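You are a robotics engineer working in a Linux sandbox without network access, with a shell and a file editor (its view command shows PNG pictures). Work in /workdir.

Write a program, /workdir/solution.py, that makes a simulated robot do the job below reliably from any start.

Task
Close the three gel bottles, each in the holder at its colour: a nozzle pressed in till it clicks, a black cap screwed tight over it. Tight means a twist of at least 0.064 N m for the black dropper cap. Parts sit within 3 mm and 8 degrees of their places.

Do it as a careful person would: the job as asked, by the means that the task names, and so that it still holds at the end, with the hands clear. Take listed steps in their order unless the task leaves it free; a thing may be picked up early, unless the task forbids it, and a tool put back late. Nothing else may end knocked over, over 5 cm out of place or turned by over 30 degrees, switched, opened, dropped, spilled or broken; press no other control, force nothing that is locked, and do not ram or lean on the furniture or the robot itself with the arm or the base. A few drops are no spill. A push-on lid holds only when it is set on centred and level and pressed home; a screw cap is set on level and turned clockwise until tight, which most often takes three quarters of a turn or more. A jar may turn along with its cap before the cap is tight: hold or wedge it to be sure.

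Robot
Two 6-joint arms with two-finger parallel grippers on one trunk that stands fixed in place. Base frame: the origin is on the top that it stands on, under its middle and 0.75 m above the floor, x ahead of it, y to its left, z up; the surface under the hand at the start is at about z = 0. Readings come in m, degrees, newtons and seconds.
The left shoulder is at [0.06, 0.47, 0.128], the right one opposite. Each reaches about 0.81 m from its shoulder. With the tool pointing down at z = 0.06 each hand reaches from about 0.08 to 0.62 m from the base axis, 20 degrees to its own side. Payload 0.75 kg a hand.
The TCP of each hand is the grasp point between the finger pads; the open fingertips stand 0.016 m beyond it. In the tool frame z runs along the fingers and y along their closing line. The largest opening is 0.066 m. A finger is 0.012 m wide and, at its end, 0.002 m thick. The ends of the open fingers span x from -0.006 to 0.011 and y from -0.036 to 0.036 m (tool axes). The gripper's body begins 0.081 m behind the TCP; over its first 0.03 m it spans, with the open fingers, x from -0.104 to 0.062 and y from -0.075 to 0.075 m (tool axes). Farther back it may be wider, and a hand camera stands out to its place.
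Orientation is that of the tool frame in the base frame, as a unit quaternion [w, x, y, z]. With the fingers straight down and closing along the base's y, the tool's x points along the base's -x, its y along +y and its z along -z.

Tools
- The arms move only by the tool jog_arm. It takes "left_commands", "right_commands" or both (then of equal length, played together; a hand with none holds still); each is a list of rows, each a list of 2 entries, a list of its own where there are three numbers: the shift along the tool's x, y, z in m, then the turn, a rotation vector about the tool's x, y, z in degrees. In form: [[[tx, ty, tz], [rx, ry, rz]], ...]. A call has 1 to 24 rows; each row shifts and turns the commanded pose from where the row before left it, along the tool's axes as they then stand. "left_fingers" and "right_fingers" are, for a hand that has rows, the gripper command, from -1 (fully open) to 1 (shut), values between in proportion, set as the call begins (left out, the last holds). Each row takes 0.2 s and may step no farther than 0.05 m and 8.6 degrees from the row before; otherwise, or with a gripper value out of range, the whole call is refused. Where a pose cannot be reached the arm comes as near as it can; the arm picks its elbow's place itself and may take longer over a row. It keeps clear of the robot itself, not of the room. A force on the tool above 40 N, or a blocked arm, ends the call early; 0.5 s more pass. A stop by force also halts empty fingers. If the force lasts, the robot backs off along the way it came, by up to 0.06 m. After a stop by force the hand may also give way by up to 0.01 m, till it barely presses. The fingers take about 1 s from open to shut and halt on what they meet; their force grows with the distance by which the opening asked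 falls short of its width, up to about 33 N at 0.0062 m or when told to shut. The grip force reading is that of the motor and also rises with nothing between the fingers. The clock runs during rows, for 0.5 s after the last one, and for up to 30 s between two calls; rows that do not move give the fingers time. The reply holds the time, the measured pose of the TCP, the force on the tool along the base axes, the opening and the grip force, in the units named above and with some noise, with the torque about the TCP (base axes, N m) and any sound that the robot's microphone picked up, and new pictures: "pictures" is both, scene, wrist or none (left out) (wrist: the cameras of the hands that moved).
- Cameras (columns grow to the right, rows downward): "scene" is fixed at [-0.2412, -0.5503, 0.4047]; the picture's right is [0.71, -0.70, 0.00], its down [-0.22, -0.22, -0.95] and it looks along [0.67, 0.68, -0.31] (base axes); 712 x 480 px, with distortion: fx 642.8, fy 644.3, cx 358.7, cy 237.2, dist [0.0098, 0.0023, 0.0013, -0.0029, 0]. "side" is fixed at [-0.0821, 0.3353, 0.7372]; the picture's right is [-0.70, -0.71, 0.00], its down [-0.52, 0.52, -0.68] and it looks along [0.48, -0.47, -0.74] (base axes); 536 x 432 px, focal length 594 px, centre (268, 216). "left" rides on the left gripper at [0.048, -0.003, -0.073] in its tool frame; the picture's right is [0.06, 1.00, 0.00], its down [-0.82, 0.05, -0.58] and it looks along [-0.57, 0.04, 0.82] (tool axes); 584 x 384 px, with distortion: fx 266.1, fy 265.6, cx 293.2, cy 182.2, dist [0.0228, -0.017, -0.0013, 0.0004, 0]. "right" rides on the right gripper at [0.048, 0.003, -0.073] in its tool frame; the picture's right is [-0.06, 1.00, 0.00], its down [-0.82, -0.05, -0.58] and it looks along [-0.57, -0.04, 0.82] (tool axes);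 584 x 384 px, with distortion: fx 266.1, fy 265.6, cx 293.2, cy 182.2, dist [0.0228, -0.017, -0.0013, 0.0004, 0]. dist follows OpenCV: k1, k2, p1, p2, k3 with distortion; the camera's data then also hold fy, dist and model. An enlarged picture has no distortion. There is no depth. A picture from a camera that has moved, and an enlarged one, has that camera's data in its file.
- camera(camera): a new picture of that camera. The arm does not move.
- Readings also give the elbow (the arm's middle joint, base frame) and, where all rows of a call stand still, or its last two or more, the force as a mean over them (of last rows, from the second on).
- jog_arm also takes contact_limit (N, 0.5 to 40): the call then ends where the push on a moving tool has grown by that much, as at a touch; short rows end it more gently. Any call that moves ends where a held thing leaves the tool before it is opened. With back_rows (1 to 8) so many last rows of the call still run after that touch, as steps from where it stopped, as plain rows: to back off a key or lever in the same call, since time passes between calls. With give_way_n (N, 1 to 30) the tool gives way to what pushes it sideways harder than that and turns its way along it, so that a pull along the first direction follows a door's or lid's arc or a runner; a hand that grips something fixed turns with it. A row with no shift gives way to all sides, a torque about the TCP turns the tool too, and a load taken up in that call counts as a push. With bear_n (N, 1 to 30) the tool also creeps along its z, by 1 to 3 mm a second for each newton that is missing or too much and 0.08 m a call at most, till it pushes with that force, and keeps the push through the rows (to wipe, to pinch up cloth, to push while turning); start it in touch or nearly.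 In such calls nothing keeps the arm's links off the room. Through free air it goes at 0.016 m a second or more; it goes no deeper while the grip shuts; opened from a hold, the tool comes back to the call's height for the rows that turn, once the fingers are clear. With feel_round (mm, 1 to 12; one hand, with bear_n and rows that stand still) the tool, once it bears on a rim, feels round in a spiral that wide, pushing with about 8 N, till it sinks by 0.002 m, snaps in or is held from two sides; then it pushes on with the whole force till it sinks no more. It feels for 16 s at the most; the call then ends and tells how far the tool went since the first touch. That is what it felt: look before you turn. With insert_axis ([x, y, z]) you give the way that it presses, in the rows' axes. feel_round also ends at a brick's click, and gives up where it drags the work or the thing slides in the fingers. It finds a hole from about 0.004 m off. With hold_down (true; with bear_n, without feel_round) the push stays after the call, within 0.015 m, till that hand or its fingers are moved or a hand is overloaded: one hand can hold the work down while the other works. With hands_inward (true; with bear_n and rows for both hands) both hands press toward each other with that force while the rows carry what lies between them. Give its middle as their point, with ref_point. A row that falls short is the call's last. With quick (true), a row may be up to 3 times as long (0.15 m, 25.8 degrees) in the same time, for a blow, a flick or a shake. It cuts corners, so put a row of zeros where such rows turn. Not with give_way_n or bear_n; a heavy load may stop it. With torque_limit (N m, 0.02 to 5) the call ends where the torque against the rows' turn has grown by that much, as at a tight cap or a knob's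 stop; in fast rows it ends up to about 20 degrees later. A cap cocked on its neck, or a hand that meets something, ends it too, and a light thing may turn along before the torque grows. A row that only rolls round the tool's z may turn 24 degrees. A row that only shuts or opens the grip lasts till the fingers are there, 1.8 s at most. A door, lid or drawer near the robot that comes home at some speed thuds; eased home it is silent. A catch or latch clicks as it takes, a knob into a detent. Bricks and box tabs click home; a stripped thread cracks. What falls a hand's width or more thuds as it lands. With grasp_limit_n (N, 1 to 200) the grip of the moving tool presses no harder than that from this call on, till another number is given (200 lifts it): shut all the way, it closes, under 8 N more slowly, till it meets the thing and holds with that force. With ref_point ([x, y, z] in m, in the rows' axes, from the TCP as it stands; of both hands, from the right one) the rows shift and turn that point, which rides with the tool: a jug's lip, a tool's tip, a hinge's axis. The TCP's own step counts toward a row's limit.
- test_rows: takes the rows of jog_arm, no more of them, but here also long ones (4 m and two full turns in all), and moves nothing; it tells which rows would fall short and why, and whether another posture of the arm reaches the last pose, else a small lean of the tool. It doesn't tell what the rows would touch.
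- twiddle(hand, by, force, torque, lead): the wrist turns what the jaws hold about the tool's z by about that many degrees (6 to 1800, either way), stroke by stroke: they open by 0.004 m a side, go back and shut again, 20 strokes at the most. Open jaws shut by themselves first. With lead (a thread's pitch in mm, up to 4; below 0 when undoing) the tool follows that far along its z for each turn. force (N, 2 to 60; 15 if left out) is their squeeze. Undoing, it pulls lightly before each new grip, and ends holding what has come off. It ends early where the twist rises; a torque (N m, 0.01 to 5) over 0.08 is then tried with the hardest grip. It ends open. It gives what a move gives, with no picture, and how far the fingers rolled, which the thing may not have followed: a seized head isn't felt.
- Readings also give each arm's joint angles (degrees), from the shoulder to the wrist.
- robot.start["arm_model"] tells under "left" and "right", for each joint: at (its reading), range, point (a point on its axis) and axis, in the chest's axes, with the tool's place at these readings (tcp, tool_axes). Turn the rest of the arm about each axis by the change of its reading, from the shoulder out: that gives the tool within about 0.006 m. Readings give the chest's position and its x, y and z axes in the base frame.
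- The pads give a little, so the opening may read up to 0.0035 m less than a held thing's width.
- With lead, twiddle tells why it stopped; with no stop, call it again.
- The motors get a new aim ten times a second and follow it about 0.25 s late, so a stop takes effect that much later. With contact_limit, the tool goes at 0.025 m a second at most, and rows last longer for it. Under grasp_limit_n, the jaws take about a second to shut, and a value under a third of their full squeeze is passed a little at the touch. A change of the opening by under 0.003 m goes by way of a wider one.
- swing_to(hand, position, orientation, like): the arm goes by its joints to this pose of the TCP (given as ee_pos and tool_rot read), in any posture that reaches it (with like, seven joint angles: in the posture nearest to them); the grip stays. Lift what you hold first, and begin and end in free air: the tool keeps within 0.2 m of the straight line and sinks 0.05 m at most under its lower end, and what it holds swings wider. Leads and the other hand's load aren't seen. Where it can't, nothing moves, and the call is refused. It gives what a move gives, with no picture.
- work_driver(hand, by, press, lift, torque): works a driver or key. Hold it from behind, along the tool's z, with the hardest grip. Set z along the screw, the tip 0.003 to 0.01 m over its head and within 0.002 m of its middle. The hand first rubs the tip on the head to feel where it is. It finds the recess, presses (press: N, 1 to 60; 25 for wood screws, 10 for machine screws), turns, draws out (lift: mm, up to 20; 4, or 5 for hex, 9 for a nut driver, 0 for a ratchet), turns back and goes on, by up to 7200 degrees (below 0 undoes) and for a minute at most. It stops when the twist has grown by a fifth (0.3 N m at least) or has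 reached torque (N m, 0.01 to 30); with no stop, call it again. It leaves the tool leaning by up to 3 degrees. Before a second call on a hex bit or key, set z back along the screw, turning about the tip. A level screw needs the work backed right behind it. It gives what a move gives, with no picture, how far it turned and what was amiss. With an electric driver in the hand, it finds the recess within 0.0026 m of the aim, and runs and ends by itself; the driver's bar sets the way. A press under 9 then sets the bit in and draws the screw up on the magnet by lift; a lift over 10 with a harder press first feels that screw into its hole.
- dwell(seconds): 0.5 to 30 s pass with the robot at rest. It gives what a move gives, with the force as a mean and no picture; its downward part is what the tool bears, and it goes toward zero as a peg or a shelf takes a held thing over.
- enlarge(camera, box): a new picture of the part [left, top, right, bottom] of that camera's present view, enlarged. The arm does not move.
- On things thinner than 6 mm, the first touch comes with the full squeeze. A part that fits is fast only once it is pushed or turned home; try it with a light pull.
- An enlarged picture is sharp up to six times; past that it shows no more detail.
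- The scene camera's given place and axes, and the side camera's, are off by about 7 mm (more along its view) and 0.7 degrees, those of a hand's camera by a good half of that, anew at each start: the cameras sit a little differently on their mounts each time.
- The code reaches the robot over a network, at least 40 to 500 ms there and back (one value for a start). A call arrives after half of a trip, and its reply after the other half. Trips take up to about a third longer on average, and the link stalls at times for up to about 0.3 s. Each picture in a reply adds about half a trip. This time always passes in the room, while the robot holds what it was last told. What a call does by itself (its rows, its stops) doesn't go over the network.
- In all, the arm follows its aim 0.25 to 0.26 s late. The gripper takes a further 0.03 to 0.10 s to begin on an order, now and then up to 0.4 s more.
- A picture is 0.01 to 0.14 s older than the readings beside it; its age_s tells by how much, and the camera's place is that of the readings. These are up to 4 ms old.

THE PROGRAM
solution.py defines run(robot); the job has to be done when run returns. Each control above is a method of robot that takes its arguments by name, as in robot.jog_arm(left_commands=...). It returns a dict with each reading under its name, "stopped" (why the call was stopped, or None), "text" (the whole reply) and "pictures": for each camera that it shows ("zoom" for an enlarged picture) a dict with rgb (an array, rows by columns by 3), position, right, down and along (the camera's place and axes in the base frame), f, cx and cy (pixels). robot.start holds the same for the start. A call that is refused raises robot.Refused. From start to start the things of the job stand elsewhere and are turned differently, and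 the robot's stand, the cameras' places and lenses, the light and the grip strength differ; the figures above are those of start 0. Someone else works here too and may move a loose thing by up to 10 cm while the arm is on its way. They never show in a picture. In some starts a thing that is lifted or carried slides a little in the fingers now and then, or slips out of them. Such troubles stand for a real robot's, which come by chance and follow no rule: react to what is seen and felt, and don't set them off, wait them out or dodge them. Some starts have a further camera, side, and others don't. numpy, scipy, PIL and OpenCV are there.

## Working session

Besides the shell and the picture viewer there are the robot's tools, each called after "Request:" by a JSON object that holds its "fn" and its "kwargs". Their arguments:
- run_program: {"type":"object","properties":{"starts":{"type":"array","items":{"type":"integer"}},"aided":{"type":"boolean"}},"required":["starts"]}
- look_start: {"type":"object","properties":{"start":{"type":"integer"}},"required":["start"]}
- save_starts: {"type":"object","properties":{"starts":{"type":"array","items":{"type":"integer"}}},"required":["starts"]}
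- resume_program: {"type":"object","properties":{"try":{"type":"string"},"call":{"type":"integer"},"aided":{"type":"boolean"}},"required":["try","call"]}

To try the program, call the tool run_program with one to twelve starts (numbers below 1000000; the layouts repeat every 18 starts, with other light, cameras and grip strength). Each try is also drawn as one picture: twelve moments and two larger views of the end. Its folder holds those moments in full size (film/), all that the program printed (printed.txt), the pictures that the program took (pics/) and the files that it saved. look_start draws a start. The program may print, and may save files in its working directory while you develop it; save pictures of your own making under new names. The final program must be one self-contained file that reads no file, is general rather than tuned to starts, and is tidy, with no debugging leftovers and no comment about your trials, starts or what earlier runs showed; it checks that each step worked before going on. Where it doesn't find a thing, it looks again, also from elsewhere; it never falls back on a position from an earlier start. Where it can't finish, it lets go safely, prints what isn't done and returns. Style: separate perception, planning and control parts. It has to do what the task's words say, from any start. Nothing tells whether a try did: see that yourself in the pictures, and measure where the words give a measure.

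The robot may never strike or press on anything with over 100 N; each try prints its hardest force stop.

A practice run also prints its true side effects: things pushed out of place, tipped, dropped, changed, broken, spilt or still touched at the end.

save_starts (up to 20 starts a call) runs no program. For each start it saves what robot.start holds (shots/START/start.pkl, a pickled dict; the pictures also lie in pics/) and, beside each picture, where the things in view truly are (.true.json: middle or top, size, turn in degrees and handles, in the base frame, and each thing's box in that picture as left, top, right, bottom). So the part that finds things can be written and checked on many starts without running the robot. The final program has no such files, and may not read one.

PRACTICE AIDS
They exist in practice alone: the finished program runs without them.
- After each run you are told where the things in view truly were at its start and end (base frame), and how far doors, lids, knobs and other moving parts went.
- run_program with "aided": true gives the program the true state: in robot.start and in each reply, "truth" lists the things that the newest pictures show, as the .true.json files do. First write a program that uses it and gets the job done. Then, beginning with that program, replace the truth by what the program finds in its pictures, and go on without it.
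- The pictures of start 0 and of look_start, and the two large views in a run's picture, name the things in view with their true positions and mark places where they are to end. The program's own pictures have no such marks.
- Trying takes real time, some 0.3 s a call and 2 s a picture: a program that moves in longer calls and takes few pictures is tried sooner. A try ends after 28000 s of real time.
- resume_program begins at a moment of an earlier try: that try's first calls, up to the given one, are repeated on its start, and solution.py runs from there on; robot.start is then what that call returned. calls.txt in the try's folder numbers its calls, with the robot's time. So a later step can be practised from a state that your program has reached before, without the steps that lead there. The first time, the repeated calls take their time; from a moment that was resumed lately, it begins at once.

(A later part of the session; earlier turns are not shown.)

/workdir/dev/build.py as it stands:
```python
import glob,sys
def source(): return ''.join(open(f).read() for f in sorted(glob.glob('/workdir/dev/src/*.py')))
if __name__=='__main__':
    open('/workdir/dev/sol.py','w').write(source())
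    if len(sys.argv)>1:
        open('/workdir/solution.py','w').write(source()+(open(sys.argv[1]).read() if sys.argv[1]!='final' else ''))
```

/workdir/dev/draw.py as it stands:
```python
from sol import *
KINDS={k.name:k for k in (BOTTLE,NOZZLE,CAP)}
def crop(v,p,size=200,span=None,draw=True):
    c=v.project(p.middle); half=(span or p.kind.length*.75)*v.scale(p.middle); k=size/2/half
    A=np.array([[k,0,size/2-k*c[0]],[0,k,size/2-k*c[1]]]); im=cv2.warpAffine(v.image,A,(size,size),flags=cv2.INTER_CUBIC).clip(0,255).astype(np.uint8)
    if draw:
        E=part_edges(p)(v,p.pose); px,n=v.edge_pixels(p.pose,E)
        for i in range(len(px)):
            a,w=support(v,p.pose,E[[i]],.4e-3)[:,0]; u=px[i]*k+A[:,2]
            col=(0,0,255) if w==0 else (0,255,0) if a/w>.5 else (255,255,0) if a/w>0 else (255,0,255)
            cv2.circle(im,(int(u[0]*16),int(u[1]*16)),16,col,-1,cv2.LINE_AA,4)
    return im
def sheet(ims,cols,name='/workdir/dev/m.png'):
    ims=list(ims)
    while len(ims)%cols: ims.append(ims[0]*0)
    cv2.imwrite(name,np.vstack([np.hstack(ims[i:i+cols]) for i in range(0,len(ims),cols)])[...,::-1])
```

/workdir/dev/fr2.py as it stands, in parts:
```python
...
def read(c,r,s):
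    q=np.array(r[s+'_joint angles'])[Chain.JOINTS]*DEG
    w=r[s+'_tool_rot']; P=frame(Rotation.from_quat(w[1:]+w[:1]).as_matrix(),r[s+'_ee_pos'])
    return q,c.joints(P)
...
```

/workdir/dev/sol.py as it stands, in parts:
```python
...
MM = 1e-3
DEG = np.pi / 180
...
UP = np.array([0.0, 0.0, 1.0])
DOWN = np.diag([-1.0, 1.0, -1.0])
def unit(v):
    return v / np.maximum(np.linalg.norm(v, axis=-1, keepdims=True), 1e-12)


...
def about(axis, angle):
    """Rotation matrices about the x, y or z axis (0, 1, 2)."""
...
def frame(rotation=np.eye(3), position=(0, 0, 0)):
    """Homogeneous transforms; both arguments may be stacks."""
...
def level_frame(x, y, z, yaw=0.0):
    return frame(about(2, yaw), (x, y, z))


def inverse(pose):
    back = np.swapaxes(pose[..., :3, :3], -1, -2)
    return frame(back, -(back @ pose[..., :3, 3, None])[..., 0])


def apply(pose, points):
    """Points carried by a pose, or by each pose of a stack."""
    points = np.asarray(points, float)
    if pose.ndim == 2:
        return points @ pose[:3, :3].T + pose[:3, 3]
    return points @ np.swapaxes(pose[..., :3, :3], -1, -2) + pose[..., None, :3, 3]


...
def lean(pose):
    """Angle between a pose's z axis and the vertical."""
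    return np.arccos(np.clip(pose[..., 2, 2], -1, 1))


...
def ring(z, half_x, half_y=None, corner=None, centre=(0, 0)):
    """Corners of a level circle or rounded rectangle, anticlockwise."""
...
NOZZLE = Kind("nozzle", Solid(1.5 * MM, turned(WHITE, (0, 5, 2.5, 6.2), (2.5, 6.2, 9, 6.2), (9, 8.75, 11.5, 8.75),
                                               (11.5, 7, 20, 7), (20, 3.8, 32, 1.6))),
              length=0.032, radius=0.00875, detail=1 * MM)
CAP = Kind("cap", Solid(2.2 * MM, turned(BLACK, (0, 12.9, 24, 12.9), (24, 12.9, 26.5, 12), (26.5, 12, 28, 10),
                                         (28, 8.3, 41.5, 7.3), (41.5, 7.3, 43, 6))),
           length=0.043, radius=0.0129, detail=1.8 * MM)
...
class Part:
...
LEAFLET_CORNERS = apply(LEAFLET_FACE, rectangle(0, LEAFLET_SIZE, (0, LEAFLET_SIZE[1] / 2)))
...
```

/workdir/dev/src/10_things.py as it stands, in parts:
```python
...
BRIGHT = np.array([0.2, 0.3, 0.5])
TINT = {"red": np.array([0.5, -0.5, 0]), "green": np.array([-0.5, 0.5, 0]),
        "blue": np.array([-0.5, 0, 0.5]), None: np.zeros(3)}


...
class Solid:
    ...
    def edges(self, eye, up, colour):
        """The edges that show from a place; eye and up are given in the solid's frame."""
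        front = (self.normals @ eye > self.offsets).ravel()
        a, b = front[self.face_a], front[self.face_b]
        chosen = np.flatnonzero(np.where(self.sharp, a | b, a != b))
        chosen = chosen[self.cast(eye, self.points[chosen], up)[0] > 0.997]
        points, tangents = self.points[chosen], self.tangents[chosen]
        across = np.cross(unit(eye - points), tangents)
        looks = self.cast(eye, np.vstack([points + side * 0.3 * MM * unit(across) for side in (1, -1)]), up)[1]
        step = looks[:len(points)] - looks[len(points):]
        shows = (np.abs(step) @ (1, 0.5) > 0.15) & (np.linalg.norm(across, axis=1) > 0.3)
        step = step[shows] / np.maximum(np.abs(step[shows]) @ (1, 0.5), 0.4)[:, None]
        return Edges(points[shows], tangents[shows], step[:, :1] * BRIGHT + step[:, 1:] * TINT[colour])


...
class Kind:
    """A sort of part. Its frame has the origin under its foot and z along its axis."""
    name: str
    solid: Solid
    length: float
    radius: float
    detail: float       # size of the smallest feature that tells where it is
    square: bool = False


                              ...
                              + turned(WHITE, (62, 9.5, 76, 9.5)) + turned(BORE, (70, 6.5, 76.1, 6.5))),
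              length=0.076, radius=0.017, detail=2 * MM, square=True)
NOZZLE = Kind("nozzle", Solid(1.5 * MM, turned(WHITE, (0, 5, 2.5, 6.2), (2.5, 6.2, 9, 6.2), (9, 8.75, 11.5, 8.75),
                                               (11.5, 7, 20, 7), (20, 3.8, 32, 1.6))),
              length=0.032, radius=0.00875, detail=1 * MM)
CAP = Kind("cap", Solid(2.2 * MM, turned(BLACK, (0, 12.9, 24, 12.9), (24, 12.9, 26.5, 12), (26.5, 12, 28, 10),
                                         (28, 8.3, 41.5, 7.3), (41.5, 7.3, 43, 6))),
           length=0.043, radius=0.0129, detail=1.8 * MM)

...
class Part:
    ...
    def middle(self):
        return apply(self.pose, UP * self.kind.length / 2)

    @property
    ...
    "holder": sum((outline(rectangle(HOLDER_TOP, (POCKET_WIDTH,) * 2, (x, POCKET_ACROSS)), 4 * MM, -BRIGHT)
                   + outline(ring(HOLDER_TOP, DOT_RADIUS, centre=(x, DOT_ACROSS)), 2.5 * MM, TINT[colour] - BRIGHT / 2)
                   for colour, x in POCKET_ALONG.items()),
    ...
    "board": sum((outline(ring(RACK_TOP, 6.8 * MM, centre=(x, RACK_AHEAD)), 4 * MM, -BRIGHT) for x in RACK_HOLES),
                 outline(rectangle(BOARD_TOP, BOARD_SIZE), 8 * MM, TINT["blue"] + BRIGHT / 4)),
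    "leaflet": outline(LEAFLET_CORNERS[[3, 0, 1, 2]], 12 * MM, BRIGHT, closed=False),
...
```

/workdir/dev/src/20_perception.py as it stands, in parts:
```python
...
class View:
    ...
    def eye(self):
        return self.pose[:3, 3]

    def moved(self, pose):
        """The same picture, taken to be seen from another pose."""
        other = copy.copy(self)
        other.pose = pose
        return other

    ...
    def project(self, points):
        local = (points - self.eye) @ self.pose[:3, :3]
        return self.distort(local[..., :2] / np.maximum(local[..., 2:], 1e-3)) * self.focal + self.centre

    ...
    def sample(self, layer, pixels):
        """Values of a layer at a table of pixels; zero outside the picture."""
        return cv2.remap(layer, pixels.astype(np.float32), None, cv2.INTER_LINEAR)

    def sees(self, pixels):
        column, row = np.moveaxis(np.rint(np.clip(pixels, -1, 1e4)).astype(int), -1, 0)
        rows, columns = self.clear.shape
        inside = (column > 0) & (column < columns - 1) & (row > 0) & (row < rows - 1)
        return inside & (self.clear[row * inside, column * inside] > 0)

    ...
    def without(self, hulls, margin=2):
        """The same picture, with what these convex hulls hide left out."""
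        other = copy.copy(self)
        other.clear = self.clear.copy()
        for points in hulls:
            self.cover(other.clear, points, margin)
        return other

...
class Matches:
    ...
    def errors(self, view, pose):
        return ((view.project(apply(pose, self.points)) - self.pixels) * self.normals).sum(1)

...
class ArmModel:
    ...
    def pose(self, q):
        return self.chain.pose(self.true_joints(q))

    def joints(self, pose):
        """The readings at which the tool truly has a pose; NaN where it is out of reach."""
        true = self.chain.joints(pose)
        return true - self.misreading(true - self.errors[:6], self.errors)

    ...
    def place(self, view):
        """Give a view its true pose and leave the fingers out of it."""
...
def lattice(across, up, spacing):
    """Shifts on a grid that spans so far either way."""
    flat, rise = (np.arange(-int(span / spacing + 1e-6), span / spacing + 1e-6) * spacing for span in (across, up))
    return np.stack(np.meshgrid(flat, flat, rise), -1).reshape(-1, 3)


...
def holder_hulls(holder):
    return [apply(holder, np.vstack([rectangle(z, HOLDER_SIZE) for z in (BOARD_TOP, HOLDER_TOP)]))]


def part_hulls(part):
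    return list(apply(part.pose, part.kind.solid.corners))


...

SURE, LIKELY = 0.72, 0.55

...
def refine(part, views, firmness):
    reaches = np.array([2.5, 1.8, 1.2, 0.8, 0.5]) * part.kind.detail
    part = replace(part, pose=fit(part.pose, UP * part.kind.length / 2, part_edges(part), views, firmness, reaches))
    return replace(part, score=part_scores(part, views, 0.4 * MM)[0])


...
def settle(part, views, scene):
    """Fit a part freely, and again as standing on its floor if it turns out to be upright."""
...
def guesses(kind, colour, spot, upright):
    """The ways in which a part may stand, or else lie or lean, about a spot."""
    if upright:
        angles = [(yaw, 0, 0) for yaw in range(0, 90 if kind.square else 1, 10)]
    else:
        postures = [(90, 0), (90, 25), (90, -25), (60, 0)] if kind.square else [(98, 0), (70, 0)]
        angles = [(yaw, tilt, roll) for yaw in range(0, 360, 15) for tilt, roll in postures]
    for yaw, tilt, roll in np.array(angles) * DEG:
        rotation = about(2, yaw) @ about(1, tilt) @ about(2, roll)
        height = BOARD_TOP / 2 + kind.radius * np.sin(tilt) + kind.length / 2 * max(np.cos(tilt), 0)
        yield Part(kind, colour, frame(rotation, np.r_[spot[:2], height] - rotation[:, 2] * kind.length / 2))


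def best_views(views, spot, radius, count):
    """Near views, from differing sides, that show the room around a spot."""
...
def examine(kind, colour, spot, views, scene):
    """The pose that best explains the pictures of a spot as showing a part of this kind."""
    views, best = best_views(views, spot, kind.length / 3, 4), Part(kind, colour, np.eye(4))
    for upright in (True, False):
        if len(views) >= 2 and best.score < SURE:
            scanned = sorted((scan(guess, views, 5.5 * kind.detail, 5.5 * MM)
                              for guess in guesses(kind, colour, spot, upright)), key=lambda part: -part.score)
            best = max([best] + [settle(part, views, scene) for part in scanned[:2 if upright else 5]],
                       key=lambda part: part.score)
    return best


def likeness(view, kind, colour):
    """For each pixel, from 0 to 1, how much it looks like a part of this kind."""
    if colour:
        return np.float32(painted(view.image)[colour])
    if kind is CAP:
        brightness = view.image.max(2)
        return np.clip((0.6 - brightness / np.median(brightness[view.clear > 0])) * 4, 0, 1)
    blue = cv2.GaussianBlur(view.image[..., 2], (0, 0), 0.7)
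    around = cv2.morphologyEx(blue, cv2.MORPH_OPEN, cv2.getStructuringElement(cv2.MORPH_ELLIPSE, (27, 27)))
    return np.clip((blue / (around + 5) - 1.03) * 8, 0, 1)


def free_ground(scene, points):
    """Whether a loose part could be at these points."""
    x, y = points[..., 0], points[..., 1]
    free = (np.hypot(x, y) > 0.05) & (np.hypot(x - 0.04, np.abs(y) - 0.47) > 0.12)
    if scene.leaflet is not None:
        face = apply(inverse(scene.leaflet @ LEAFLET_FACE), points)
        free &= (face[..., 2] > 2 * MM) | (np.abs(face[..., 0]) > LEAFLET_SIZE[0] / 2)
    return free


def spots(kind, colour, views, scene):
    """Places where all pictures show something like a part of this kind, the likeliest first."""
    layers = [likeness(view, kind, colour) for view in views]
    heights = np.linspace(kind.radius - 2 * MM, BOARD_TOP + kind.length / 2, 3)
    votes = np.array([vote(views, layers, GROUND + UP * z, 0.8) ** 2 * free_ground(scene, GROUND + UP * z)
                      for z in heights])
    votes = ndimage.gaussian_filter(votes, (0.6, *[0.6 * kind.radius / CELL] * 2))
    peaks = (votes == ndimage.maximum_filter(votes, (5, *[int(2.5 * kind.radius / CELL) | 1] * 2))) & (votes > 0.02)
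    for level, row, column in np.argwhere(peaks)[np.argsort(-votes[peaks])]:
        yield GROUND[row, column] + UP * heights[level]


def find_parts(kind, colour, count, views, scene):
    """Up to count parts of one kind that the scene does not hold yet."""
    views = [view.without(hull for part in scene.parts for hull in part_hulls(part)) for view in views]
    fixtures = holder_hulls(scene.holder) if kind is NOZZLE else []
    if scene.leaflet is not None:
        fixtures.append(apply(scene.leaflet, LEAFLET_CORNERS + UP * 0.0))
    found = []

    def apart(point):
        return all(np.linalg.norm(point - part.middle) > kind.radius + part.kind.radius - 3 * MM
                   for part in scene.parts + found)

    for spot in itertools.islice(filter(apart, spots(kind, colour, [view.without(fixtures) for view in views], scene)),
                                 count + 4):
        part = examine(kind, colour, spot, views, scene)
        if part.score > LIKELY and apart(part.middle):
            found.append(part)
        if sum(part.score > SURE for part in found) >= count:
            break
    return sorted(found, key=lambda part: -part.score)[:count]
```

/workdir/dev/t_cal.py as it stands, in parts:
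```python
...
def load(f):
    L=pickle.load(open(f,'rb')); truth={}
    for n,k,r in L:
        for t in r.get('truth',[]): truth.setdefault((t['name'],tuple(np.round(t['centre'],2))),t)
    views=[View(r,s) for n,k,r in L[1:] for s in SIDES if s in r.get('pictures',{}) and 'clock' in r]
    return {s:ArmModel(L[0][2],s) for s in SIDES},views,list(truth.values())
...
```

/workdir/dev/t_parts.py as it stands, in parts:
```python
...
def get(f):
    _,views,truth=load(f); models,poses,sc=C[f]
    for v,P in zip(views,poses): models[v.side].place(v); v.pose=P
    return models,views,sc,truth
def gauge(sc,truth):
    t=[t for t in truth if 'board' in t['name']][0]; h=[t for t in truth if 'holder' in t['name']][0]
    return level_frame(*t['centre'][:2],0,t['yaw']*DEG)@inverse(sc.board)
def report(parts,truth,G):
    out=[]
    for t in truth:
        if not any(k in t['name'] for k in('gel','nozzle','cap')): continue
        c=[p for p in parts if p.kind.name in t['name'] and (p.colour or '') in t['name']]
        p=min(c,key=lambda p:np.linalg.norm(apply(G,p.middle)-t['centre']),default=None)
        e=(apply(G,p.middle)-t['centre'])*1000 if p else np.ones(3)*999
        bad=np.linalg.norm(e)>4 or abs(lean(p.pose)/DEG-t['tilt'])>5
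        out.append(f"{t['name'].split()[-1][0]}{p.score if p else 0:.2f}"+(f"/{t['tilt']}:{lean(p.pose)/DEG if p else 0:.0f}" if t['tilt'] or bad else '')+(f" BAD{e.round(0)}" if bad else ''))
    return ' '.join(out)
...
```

View /workdir/dev/m.png

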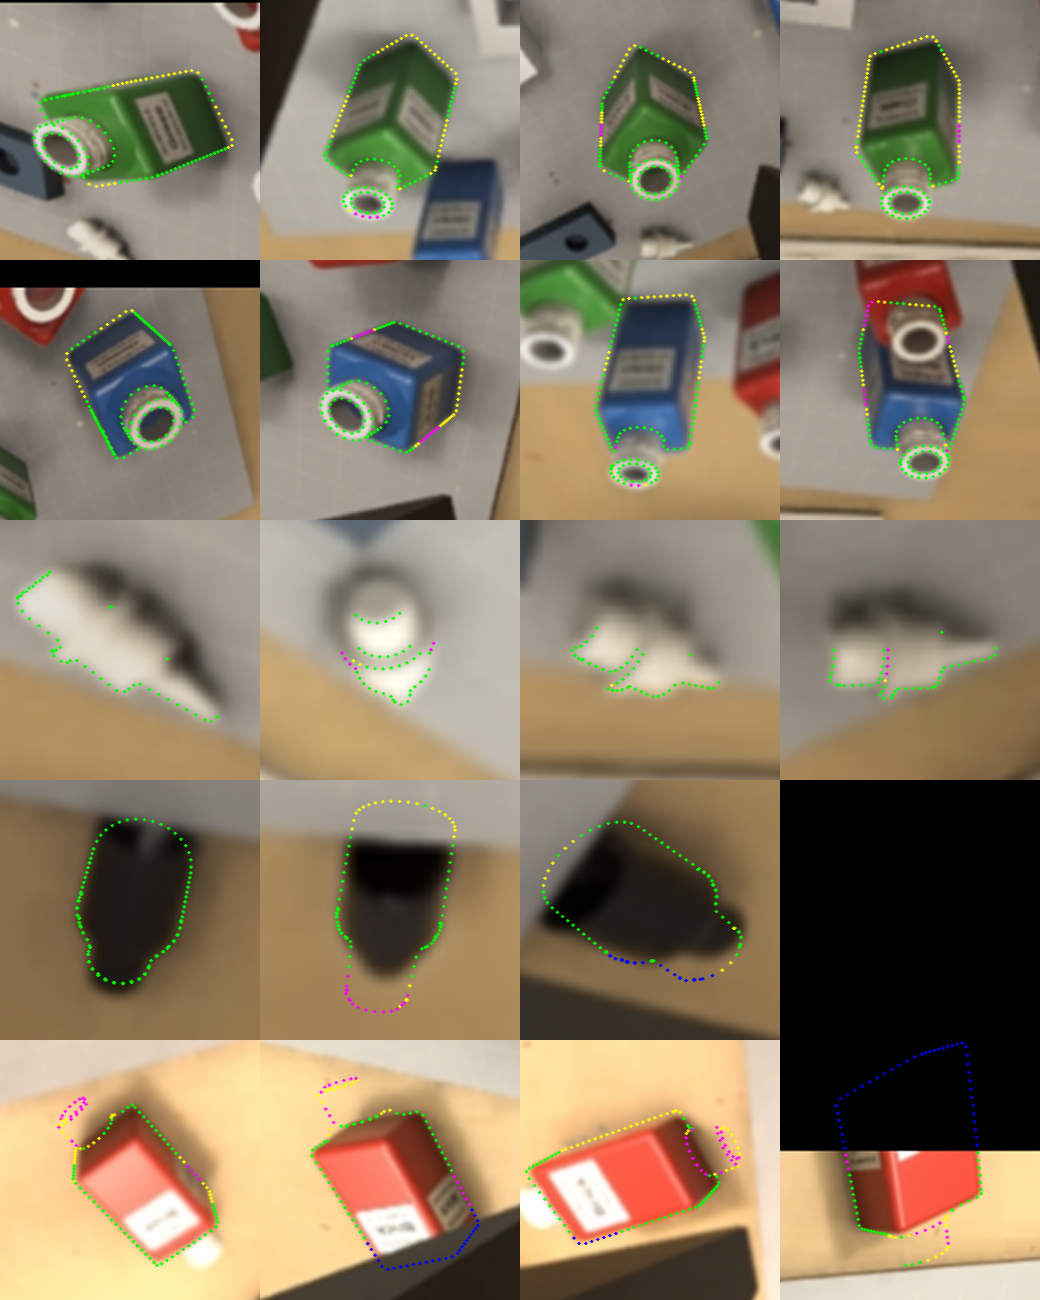

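View /workdir/dev/m2.png

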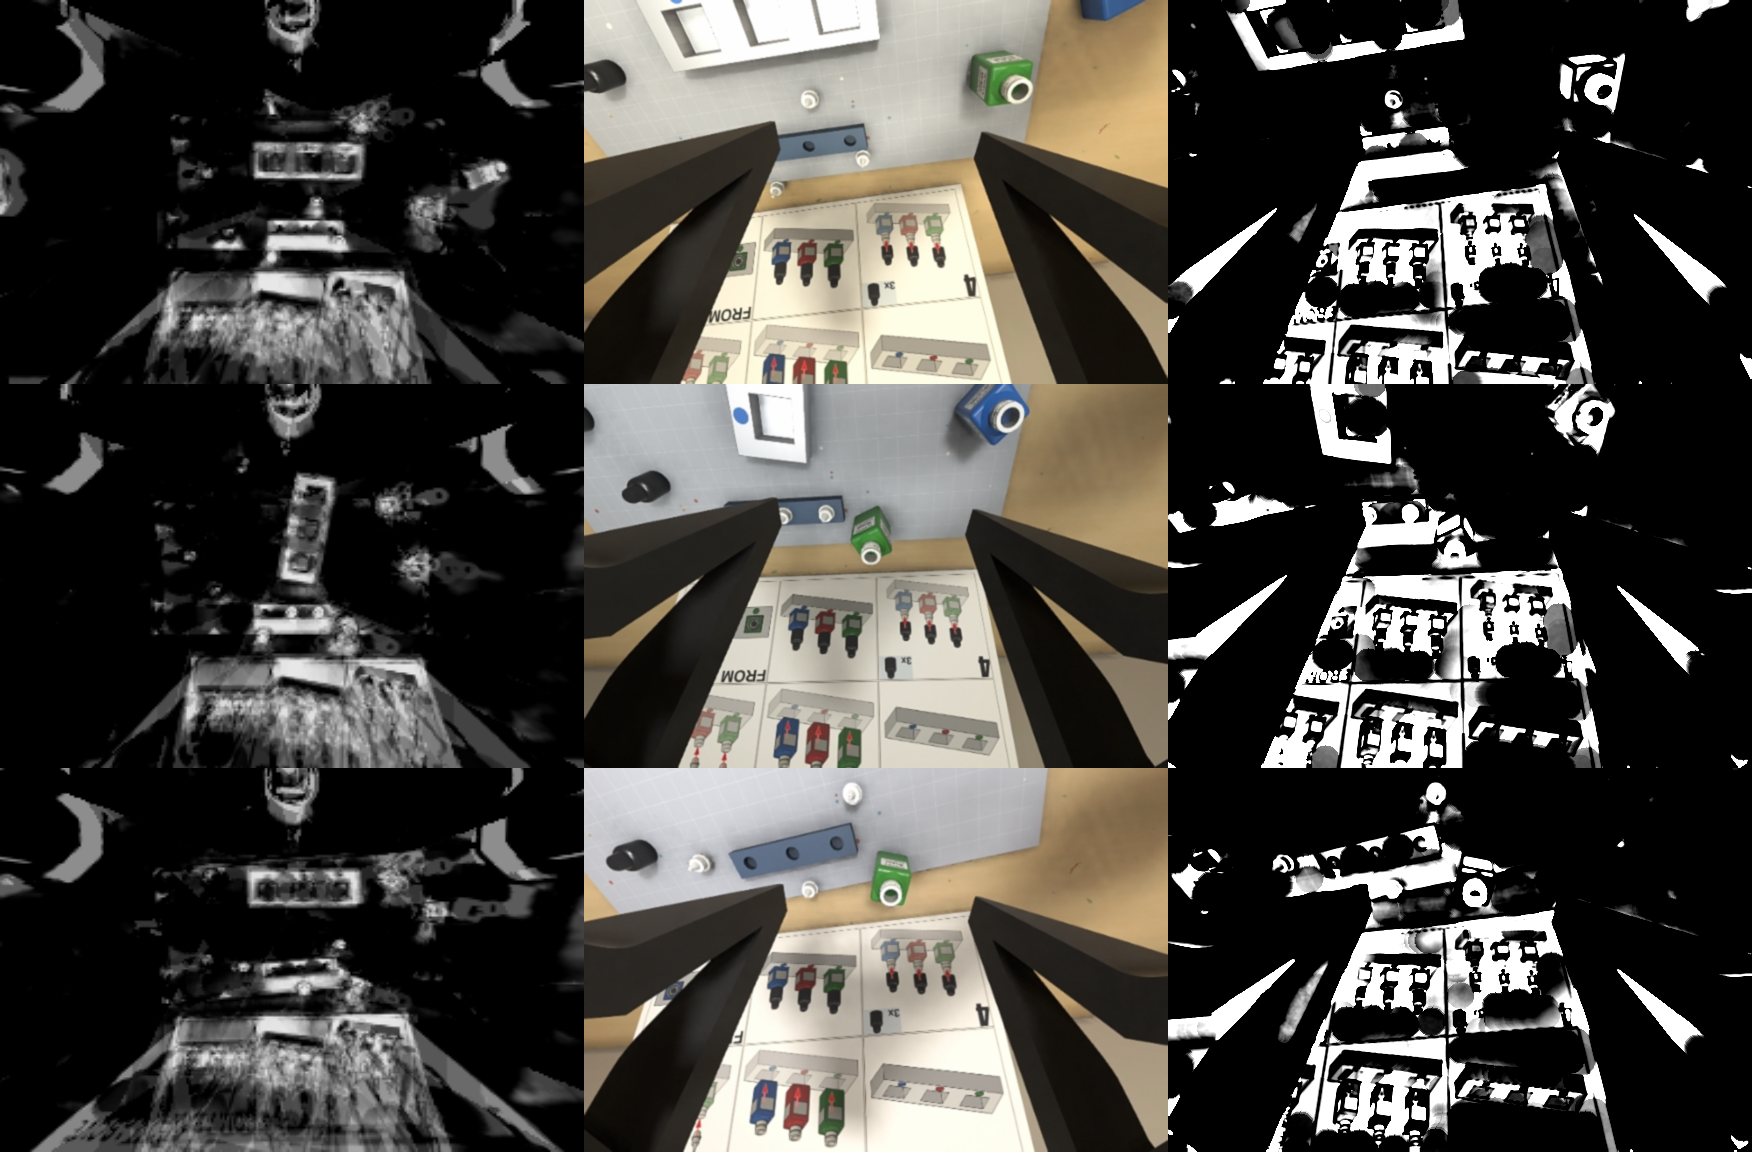

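```bash
cd /workdir && python3 - <<'E'
p='dev/src/10_things.py'; s=open(p).read()
s=s.replace('''TINT = {"red": np.array([0.5, -0.5, 0]), "green": np.array([-0.5, 0.5, 0]),
        "blue": np.array([-0.5, 0, 0.5]), None: np.zeros(3)}
''','''TINT = {"red": np.array([0.25, -0.6, 0]), "green": np.array([-0.6, 0.25, 0]),
        "blue": np.array([-0.6, 0, 0.25]), None: np.zeros(3)}
GREY_ON_WOOD = np.array([-0.45, 0.08, 0.62])
''').replace('TINT["blue"] + BRIGHT / 4','GREY_ON_WOOD').replace('TINT[colour] - BRIGHT / 2','TINT[colour]')
s=s.replace('''    detail: float       # size of the smallest feature that tells where it is
''','''    bulk: float         # height of the middle of its bulk
    detail: float       # size of the smallest feature that tells where it is
    sure: float         # score above which a fit needs no second opinion
''').replace('detail=2 * MM,','bulk=0.03, detail=2 * MM, sure=0.8,').replace('detail=1 * MM','bulk=0.013, detail=1 * MM, sure=0.68').replace('detail=1.8 * MM','bulk=0.017, detail=1.8 * MM, sure=0.92')
s=s.replace('''        return apply(self.pose, UP * self.kind.length / 2)
''','''        return apply(self.pose, UP * self.kind.bulk)
''')
open(p,'w').write(s)
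p='dev/src/20_perception.py'; s=open(p).read()
s=s.replace('SURE, LIKELY = 0.72, 0.55','LIKELY = 0.55').replace('best.score < SURE','best.score < kind.sure').replace('part.score > SURE','part.score > kind.sure - 0.05')
s=s.replace('UP * part.kind.length / 2','UP * part.kind.bulk').replace('kind.length / 2 * max(np.cos(tilt), 0)','kind.bulk * max(np.cos(tilt), 0)').replace('rotation[:, 2] * kind.length / 2','rotation[:, 2] * kind.bulk').replace('BOARD_TOP + kind.length / 2, 3)','BOARD_TOP + kind.length / 2, 3)')
s=s.replace('''    blue = cv2.GaussianBlur(view.image[..., 2], (0, 0), 0.7)
    around = cv2.morphologyEx(blue, cv2.MORPH_OPEN, cv2.getStructuringElement(cv2.MORPH_ELLIPSE, (27, 27)))
    return np.clip((blue / (around + 5) - 1.03) * 8, 0, 1)
''','''    blue = np.uint8(cv2.GaussianBlur(view.image[..., 2], (0, 0), 0.7))
    around = np.zeros_like(blue)
    for angle in np.arange(12) * np.pi / 12:
        end = np.rint(22 * np.array([np.cos(angle), np.sin(angle)])).astype(int)
        line = cv2.line(np.zeros((45, 45), np.uint8), 22 - end, 22 + end, 1)
        around = np.maximum(around, cv2.dilate(cv2.erode(blue, line), line[::-1, ::-1]))
    return np.clip((np.float32(blue) / (np.float32(around) + 5) - 1.01) * 8, 0, 1)
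''')
open(p,'w').write(s)
E
sed -i 's/apply(G,p.middle)/apply(G@p.pose,UP*p.kind.length\/2)/g' dev/t_parts.py
python3 dev/build.py && export OMP_NUM_THREADS=1 && (timeout 500 python3 dev/t_parts.py 0 1 2 3 4 5 6 7 8 > dev/o1.txt 2>&1 & timeout 500 python3 dev/t_parts.py 9 10 11 12 13 14 15 16 > dev/o2.txt 2>&1; wait; cat dev/o1.txt dev/o2.txt)
```

```text
0 b0.86 b0.92 b0.91 n0.86/102:100 n0.76 n0.72 c0.92/90:89 c0.98 c0.98 t 13.4
1 b0.83 b0.88 b0.90/90:93 n0.73 n0.73/0:0 BAD[76. 39.  0.] n0.58 c0.94/90:93 c0.98 c0.98 t 22.6
2 b0.82 b0.86/90:92 b0.88/90:92 n0.66 n0.63 n0.70 c0.89 c0.98 c0.98 t 23.0
3 b0.87 b0.91 b0.89 n0.74 n0.83/102:100 n0.71 c0.98 c0.96/90:98 BAD[ 2. -1.  2.] c0.98 t 12.1
4 b0.74 b0.88 b0.89 n0.75 n0.75/0:0 BAD[47. 30.  3.] n0.73/77:76 c0.98 c0.97 c0.98 t 33.3
5 b0.85 b0.88 b0.91 n0.72 n0.80 n0.75 c0.97/90:92 c0.98 c0.97 t 8.4
6 b0.82 b0.85/90:91 b0.90 n0.64 n0.65 n0.65 c0.91 c0.98 c0.98 t 22.6
7 b0.76 b0.93 b0.92/90:93 n0.76 n0.73/102:101 n0.73/0:101 BAD[ 29.  31. -16.] c0.98 c0.98 c0.98 t 20.9
8 b0.67/58:57 b0.87 b0.90 n0.65 n0.77/102:99 n0.73 c0.98 c0.98 c0.98 t 32.6
9 b0.86 b0.73/90:90 BAD[-3. -3. -3.] b0.90 n0.70 n0.71/0:0 BAD[  2. -63.  -0.] n0.71 c0.80 c0.98 c0.98 t 29.5
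10 b0.79 b0.85 b0.87 n0.66 n0.71 n0.68 c0.89 c0.96/90:93 c0.97 t 22.0
11 b0.89 b0.90 b0.94 n0.84 n0.80 n0.72 c0.90 c0.98 c0.98 t 18.7
12 b0.81 b0.85 b0.69/90:88 n0.67 n0.70 n0.67 c0.98 c0.97 c0.98 t 21.2
13 b0.87 b0.91 b0.92 n0.70 n0.81 n0.74 c0.98 c0.98 c0.98 t 11.1
14 b0.91 b0.89 b0.93 n0.69 n0.76 n0.75 c0.98 c0.97/90:92 c0.98 t 20.1
15 b0.84 b0.89 b0.79 n0.73 n0.71 n0.63 c0.98 c0.98 c0.81/89:103 BAD[ 3. -3.  0.] t 23.8
16 b0.89 b0.85 b0.84 n0.68 n0.83 n0.77 c0.92 c0.98 c0.98 t 9.9
```

```bash
cd /workdir && cat > dev/o.py <<'E'
from t_parts import *
from draw import *
ims=[]
for i in (1,4,7,9):
    models,views,sc,truth=get(F[i]); P=[Part(KINDS[k],c,p,s) for k,c,p,s in pickle.load(open(f'dev/parts_{i}.pkl','rb'))]
    G=inverse(gauge(sc,truth)); sc.parts=[p for p in P if p.kind is not NOZZLE]
    V=[view.without(hull for part in sc.parts for hull in part_hulls(part)) for view in views]
    fx=holder_hulls(sc.holder)+[apply(sc.leaflet,LEAFLET_CORNERS)]
    S=list(itertools.islice(spots(NOZZLE,None,[v.without(fx) for v in V],sc),20))
    for t in truth:
        if 'nozzle' in t['name']:
            c=apply(G,t['centre'])
            if min(np.linalg.norm(p.middle-c) for p in P)>.008:
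                d=[np.linalg.norm(s-c) for s in S]; p=examine(NOZZLE,None,S[np.argmin(d)],V,sc); print(i,t['centre'],np.argmin(d),(S[np.argmin(d)]-c)*1000,p.score,(p.middle-c)*1000,lean(p.pose)/DEG)
                q=Part(NOZZLE,None,level_frame(*c[:2],c[2]-.016)); B=best_views(V,c,.01,4); print('   ',settle(q,B,sc).score)
                ims+=([crop(v,q,200,.04) for v in B]+[np.zeros((200,200,3),np.uint8)]*4)[:4]
                ims+=([crop(v,q,200,.04,False) for v in views if v not in B and v.sees(v.project(c[None]))[0]]+[np.zeros((200,200,3),np.uint8)]*4)[:4]
sheet(ims,8)
E
OMP_NUM_THREADS=1 python3 dev/o.py
```

```text
1 [0.339, 0.04, 0.025] 7 [ 0.89 -1.58  0.  ] 0.6344863800804168 [-0.26 -0.01 -2.89] 0.0
    0.6339130689097556
4 [0.347, 0.114, 0.025] 8 [-0.6   2.23  0.  ] 0.7379056565904548 [ 0.18  0.11 -2.85] 0.0
    0.7381355219135323
7 [0.438, 0.066, 0.025] 4 [2.14 1.01 0.  ] 0.7002356226639445 [-0.75 -1.58 -2.87] 0.0
    0.6980245024146452
9 [0.366, 0.055, 0.025] 5 [0.59 2.11 0.  ] 0.7095560972967556 [ 0.45 -0.23 -2.93] 0.0
    0.7153369266263299
```

View /workdir/dev/m.png

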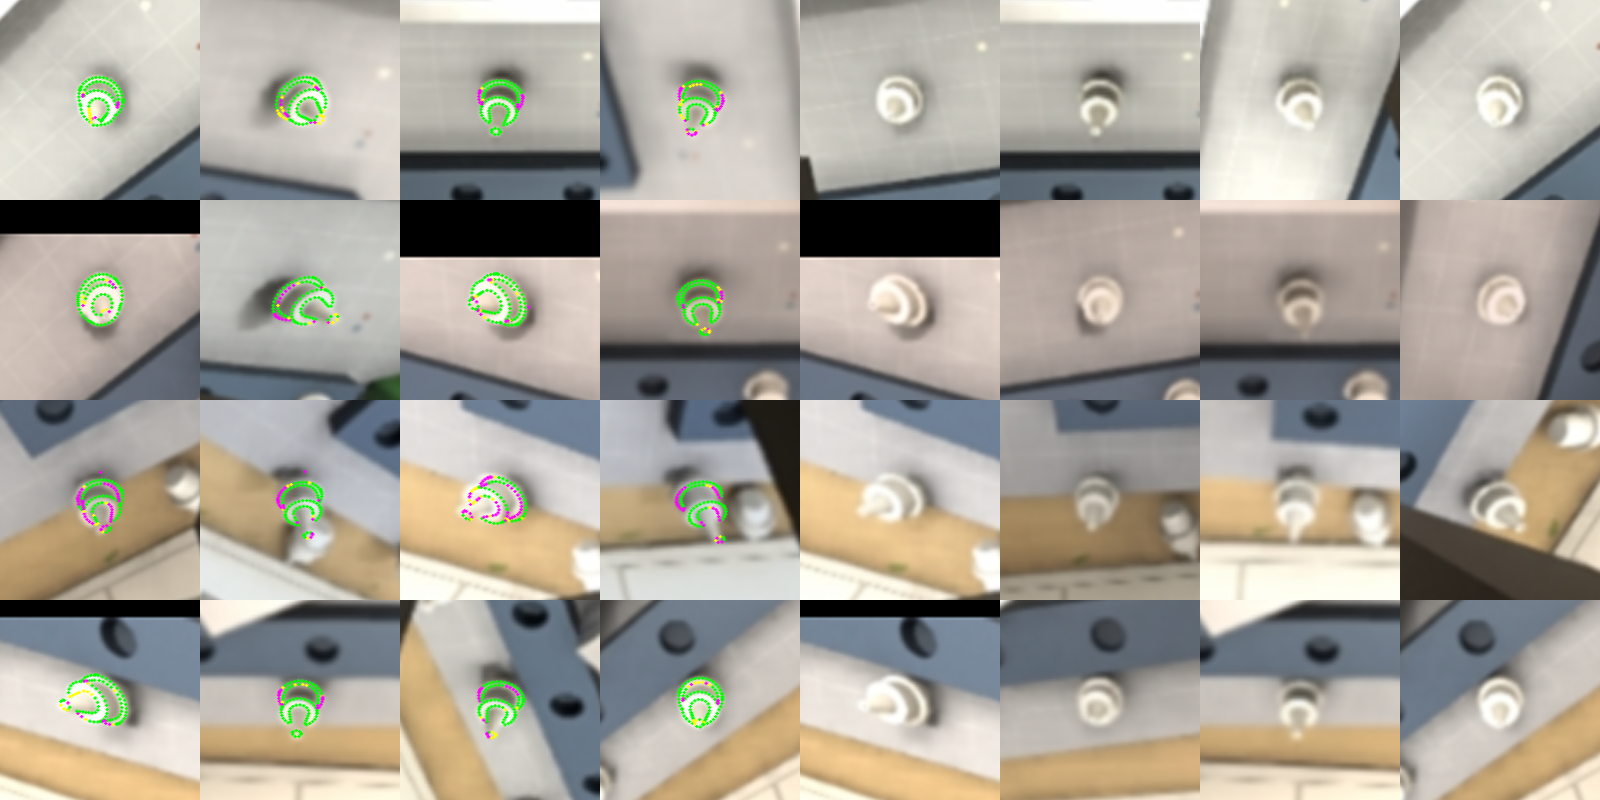

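```bash
cd /workdir && cat > dev/o.py <<'E'
from t_parts import *
from draw import *
ims=[]
for i in (1,4,7,9):
    models,views,sc,truth=get(F[i]); P=[Part(KINDS[k],c,p,s) for k,c,p,s in pickle.load(open(f'dev/parts_{i}.pkl','rb'))]
    G=inverse(gauge(sc,truth)); sc.parts=[p for p in P if p.kind is not NOZZLE]
    V=[view.without(hull for part in sc.parts for hull in part_hulls(part)) for view in views]
    fx=holder_hulls(sc.holder)+[apply(sc.leaflet,LEAFLET_CORNERS)]
    S=list(itertools.islice(spots(NOZZLE,None,[v.without(fx) for v in V],sc),8))
    T=np.array([apply(G,t['centre']) for t in truth if 'nozzle' in t['name']])
    for s in S:
        p=examine(NOZZLE,None,s,V,sc); print(i,s,np.linalg.norm(T-s,axis=1).min()<.01,round(p.score,2),round(lean(p.pose)/DEG),sum(v.sees(v.project(s[None]))[0] for v in V))
        B=best_views(V,s,.01,4)
        ims.append(crop(B[0],p,200,.04) if len(B)>1 else np.zeros((200,200,3),np.uint8))
sheet(ims,8)
E
OMP_NUM_THREADS=1 python3 dev/o.py
```

```text
1 [ 0.44 -0.04  0.03] True 0.58 0 8
1 [ 0.34 -0.52  0.02] False 0.56 103 3
1 [0.1  0.35 0.03] False 0.0 0 1
1 [ 0.28 -0.52  0.03] False 0.47 97 3
1 [0.42 0.08 0.03] True 0.73 0 7
1 [-0.04  0.04  0.03] False 0.0 0 1
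1 [0.16 0.42 0.03] False 0.38 59 2
1 [0.34 0.04 0.03] True 0.63 0 8
4 [ 0.32 -0.51  0.03] False 0.46 68 3
4 [ 0.34 -0.5   0.01] False 0.66 101 3
4 [ 0.34 -0.52  0.03] False 0.41 57 3
4 [0.39 0.14 0.03] True 0.75 0 7
4 [0.46 0.02 0.02] True 0.73 76 7
4 [ 0.26 -0.49  0.01] False 0.55 80 4
4 [ 0.27 -0.52  0.03] False 0.35 67 3
4 [ 0.23 -0.52  0.01] False 0.38 98 3
7 [ 0.33 -0.5   0.03] False 0.29 72 3
7 [0.46 0.1  0.02] False 0.73 101 8
7 [ 0.35 -0.49  0.01] False 0.75 100 3
7 [0.45 0.14 0.03] True 0.76 0 7
7 [0.44 0.07 0.03] True 0.7 0 8
7 [ 0.28 -0.49  0.01] False 0.56 75 3
7 [ 0.26 -0.52  0.03] False 0.39 72 3
7 [ 0.28 -0.52  0.03] False 0.34 70 3
9 [ 0.3  -0.52  0.03] False 0.65 97 3
9 [0.1  0.36 0.03] False 0.0 0 1
9 [ 0.37 -0.    0.03] True 0.71 0 8
9 [0.3  0.3  0.01] False 0.34 116 4
9 [0.38 0.14 0.03] True 0.7 0 8
9 [0.37 0.06 0.03] True 0.71 0 7
9 [0.36 0.02 0.03] False 0.29 79 10
9 [0.38 0.01 0.01] False 0.35 68 10
```

View /workdir/dev/m.png

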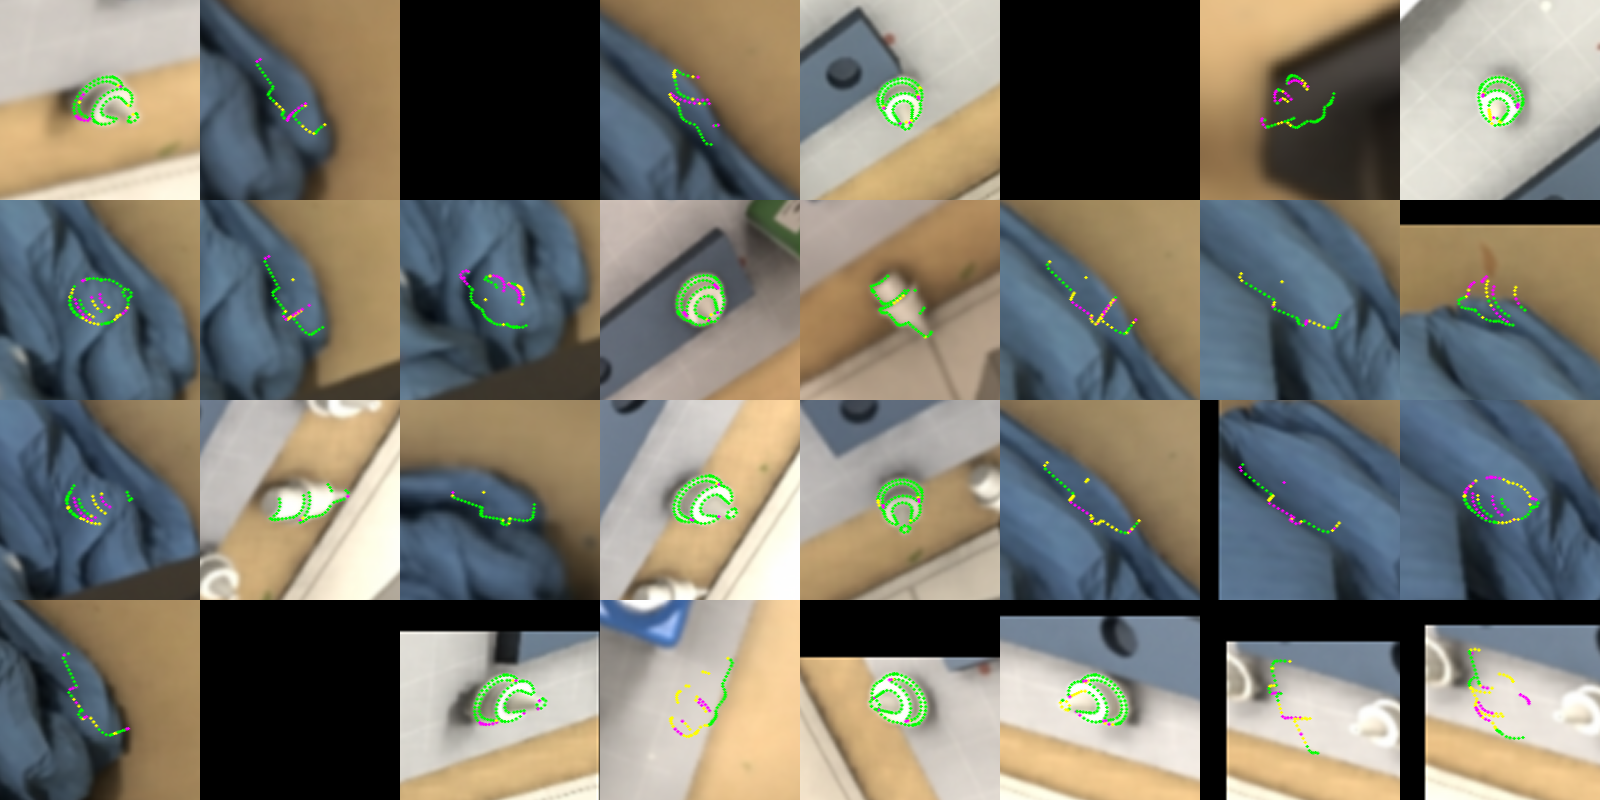

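```bash
cd /workdir && python3 - <<'E'
p='dev/src/20_perception.py'; s=open(p).read()
s=s.replace('''    return np.clip((np.float32(blue) / (np.float32(around) + 5) - 1.01) * 8, 0, 1)
''','''    pale = view.image.min(2) > np.maximum(0.7 * brightness, 0.6 * usual)
    return pale * np.clip((np.float32(blue) / (np.float32(around) + 5) - 1.01) * 8, 0, 1)
''').replace('''    if kind is CAP:
        brightness = view.image.max(2)
        return np.clip((0.6 - brightness / np.median(brightness[view.clear > 0])) * 4, 0, 1)
''','''    brightness = view.image.max(2)
    usual = np.median(brightness[view.clear > 0])
    if kind is CAP:
        return np.clip((0.6 - brightness / usual) * 4, 0, 1)
''').replace("free = (np.hypot(x, y) > 0.05) & (np.hypot(x - 0.04, np.abs(y) - 0.47) > 0.12)","free = (np.hypot(x, y) > 0.055) & (np.hypot(x - 0.04, np.abs(y) - 0.47) > 0.13) & (y > -0.47)").replace('LEAFLET_CORNERS + UP * 0.0','LEAFLET_CORNERS')
open(p,'w').write(s)
E
python3 dev/build.py; cat > dev/o.py <<'E'
from t_parts import *
from draw import *
import warnings; warnings.simplefilter('ignore')
models,views,sc,truth=get(F[0])
def plane(views,z,xs,ys):
    X,Y=np.meshgrid(xs,ys,indexing='ij'); G=np.stack([X,Y,z+0*X],-1); L=[]
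    for v in views:
        uv=v.project(G); a=v.sample(v.image,uv); a[~v.sees(uv)]=np.nan; L.append(a)
    return np.array(L)
ims=[]
for i in (0,5):
  models,views,sc,truth=get(F[i])
  for v in views:
    if v.sees(v.project(np.array([[0,0,.03]])))[0] or v.sees(v.project(np.array([[0.04,0,.0]])))[0]:
        im=np.uint8(255*(v.image/255)**.7)
        for z,r in ((0,.05),(.025,.05),(.06,.03),(.1,.02),(.2,.02)): cv2.polylines(im,[np.int32(v.project(ring(z,r)))],True,(0,255,0))
        ims.append(im)
sheet(ims[:6],3)
# greedy survey design
m=models['left']; m.errors[:]=0; m.mount_error[:]=0; v=views[0]; v.stated=m.pose(v.joints)@m.mount; m.place(v)
X,Y=np.meshgrid(np.arange(.04,.52,.02),np.arange(-.44,.45,.02),indexing='ij'); G=np.stack([X,Y,.025+0*X],-1).reshape(-1,3)
W=np.where(abs(G[:,1])<.33,1,.5)*((np.hypot(G[:,0],G[:,1])>.06)&(np.hypot(G[:,0]-.04,abs(G[:,1])-.47)>.15))*np.where((G[:,0]>.28)&(abs(G[:,1])<.17),2,1)
cand=[]
for x,y,z,yaw,tilt in itertools.product(np.arange(.12,.41,.04),np.arange(0,.41,.04),(.17,.21),range(-120,121,30),(-20,-10,0,10,20)):
    P=frame(about(2,yaw*DEG)@DOWN@about(1,-tilt*DEG),(x,y,z)); q=m.chain.joints(P)
    if not(np.all(np.isfinite(q)) and np.all(q>m.chain.limits[:,0]+.1) and np.all(q<m.chain.limits[:,1]-.1)) or q[4]>110*DEG or q[2]<35*DEG: continue
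    B=apply(P,np.array([(0,36,16),(0,-36,16),(-108,21,-95),(-108,-21,-95),(-108,0,-135),(30,75,-70),(30,-75,-70),(-24,75,-70),(-24,-75,-70),(62,0,-68)])*MM)
    if (B[:,0]-.345-np.minimum(B[:,2],.265)/1.73>-.03)[B[:,2]<.3].any() or np.hypot(B[:,0],B[:,1]).min()<.08: continue
    w=v.moved(P@m.mount); d=G-w.eye; r=np.linalg.norm(d,axis=1)
    seen=np.all([w.sees(w.project(G+o)) for o in lattice(.012,0,.012)[[0,2,6,8]]],0)
    cand.append(((round(x,2),round(y,2),z,yaw,tilt),seen*np.minimum(1,(.25/r)**2)*(-d[:,2]/r),unit(d)))
print(len(cand)); mir=np.arange(len(G)).reshape(X.shape)[:,::-1].ravel()
def info(c): 
    I=c[1][:,None,None]*(np.eye(3)-c[2][:,:,None]*c[2][:,None]); S=np.diag([1,-1,1.]); return (I+S@I[mir]@S).astype(np.float32)
I=[info(c) for c in cand]
def val(A):
    A=A+.02*np.eye(3); a,b,c,d,e,f=A[:,0,0],A[:,1,1],A[:,2,2],A[:,0,1],A[:,0,2],A[:,1,2]
    return (W*np.sqrt((a*b-d*d+a*c-e*e+b*c-f*f)/(a*b*c+2*d*e*f-a*f*f-b*e*e-c*d*d))).sum()/W.sum()
ch=[]
for k in range(7): A=sum(I[j] for j in ch); ch.append(int(np.argmin([val(A+i) for i in I])))
for k in list(range(7))*2: A=sum(I[j] for n,j in enumerate(ch) if n!=k); ch[k]=int(np.argmin([val(A+i) for i in I]))
print([tuple(map(float,cand[j][0])) for j in ch],val(sum(I[j] for j in ch)))
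n=sum((cand[j][1]>0)*1+(cand[j][1]>0)[mir] for j in ch).reshape(X.shape)
for r in n[::2]: print(''.join(str(min(9,k)) for k in r))
E
OMP_NUM_THREADS=1 timeout 500 python3 dev/o.py
```

```text
5896
[(0.28, 0.32, 0.21, -90.0, 0.0), (0.12, 0.24, 0.21, -30.0, 0.0), (0.16, 0.4, 0.21, -60.0, 20.0), (0.36, 0.4, 0.21, -90.0, 0.0), (0.16, 0.12, 0.21, -90.0, -10.0), (0.36, 0.24, 0.21, -90.0, 0.0), (0.36, 0.04, 0.21, 90.0, -10.0)] 1.7803645673141184
122122344553334432221222122234433355443221221
122223555545555443442222244344555545555322221
222335767767566444554666455444665767767533222
234457777676676645566888665546676676777754432
355668888777898889898999898988898777888866553
467778888999999999999999999999999999888877764
467667889999999999999999999999999999988766764
556668999999999999999999999999999999999866655
456666888999999999999999999999999999888666654
456666888799999999999999999999999997888666654
456656777799999999999999999999999997777656654
456565677889888888899999998888888988776565654
```

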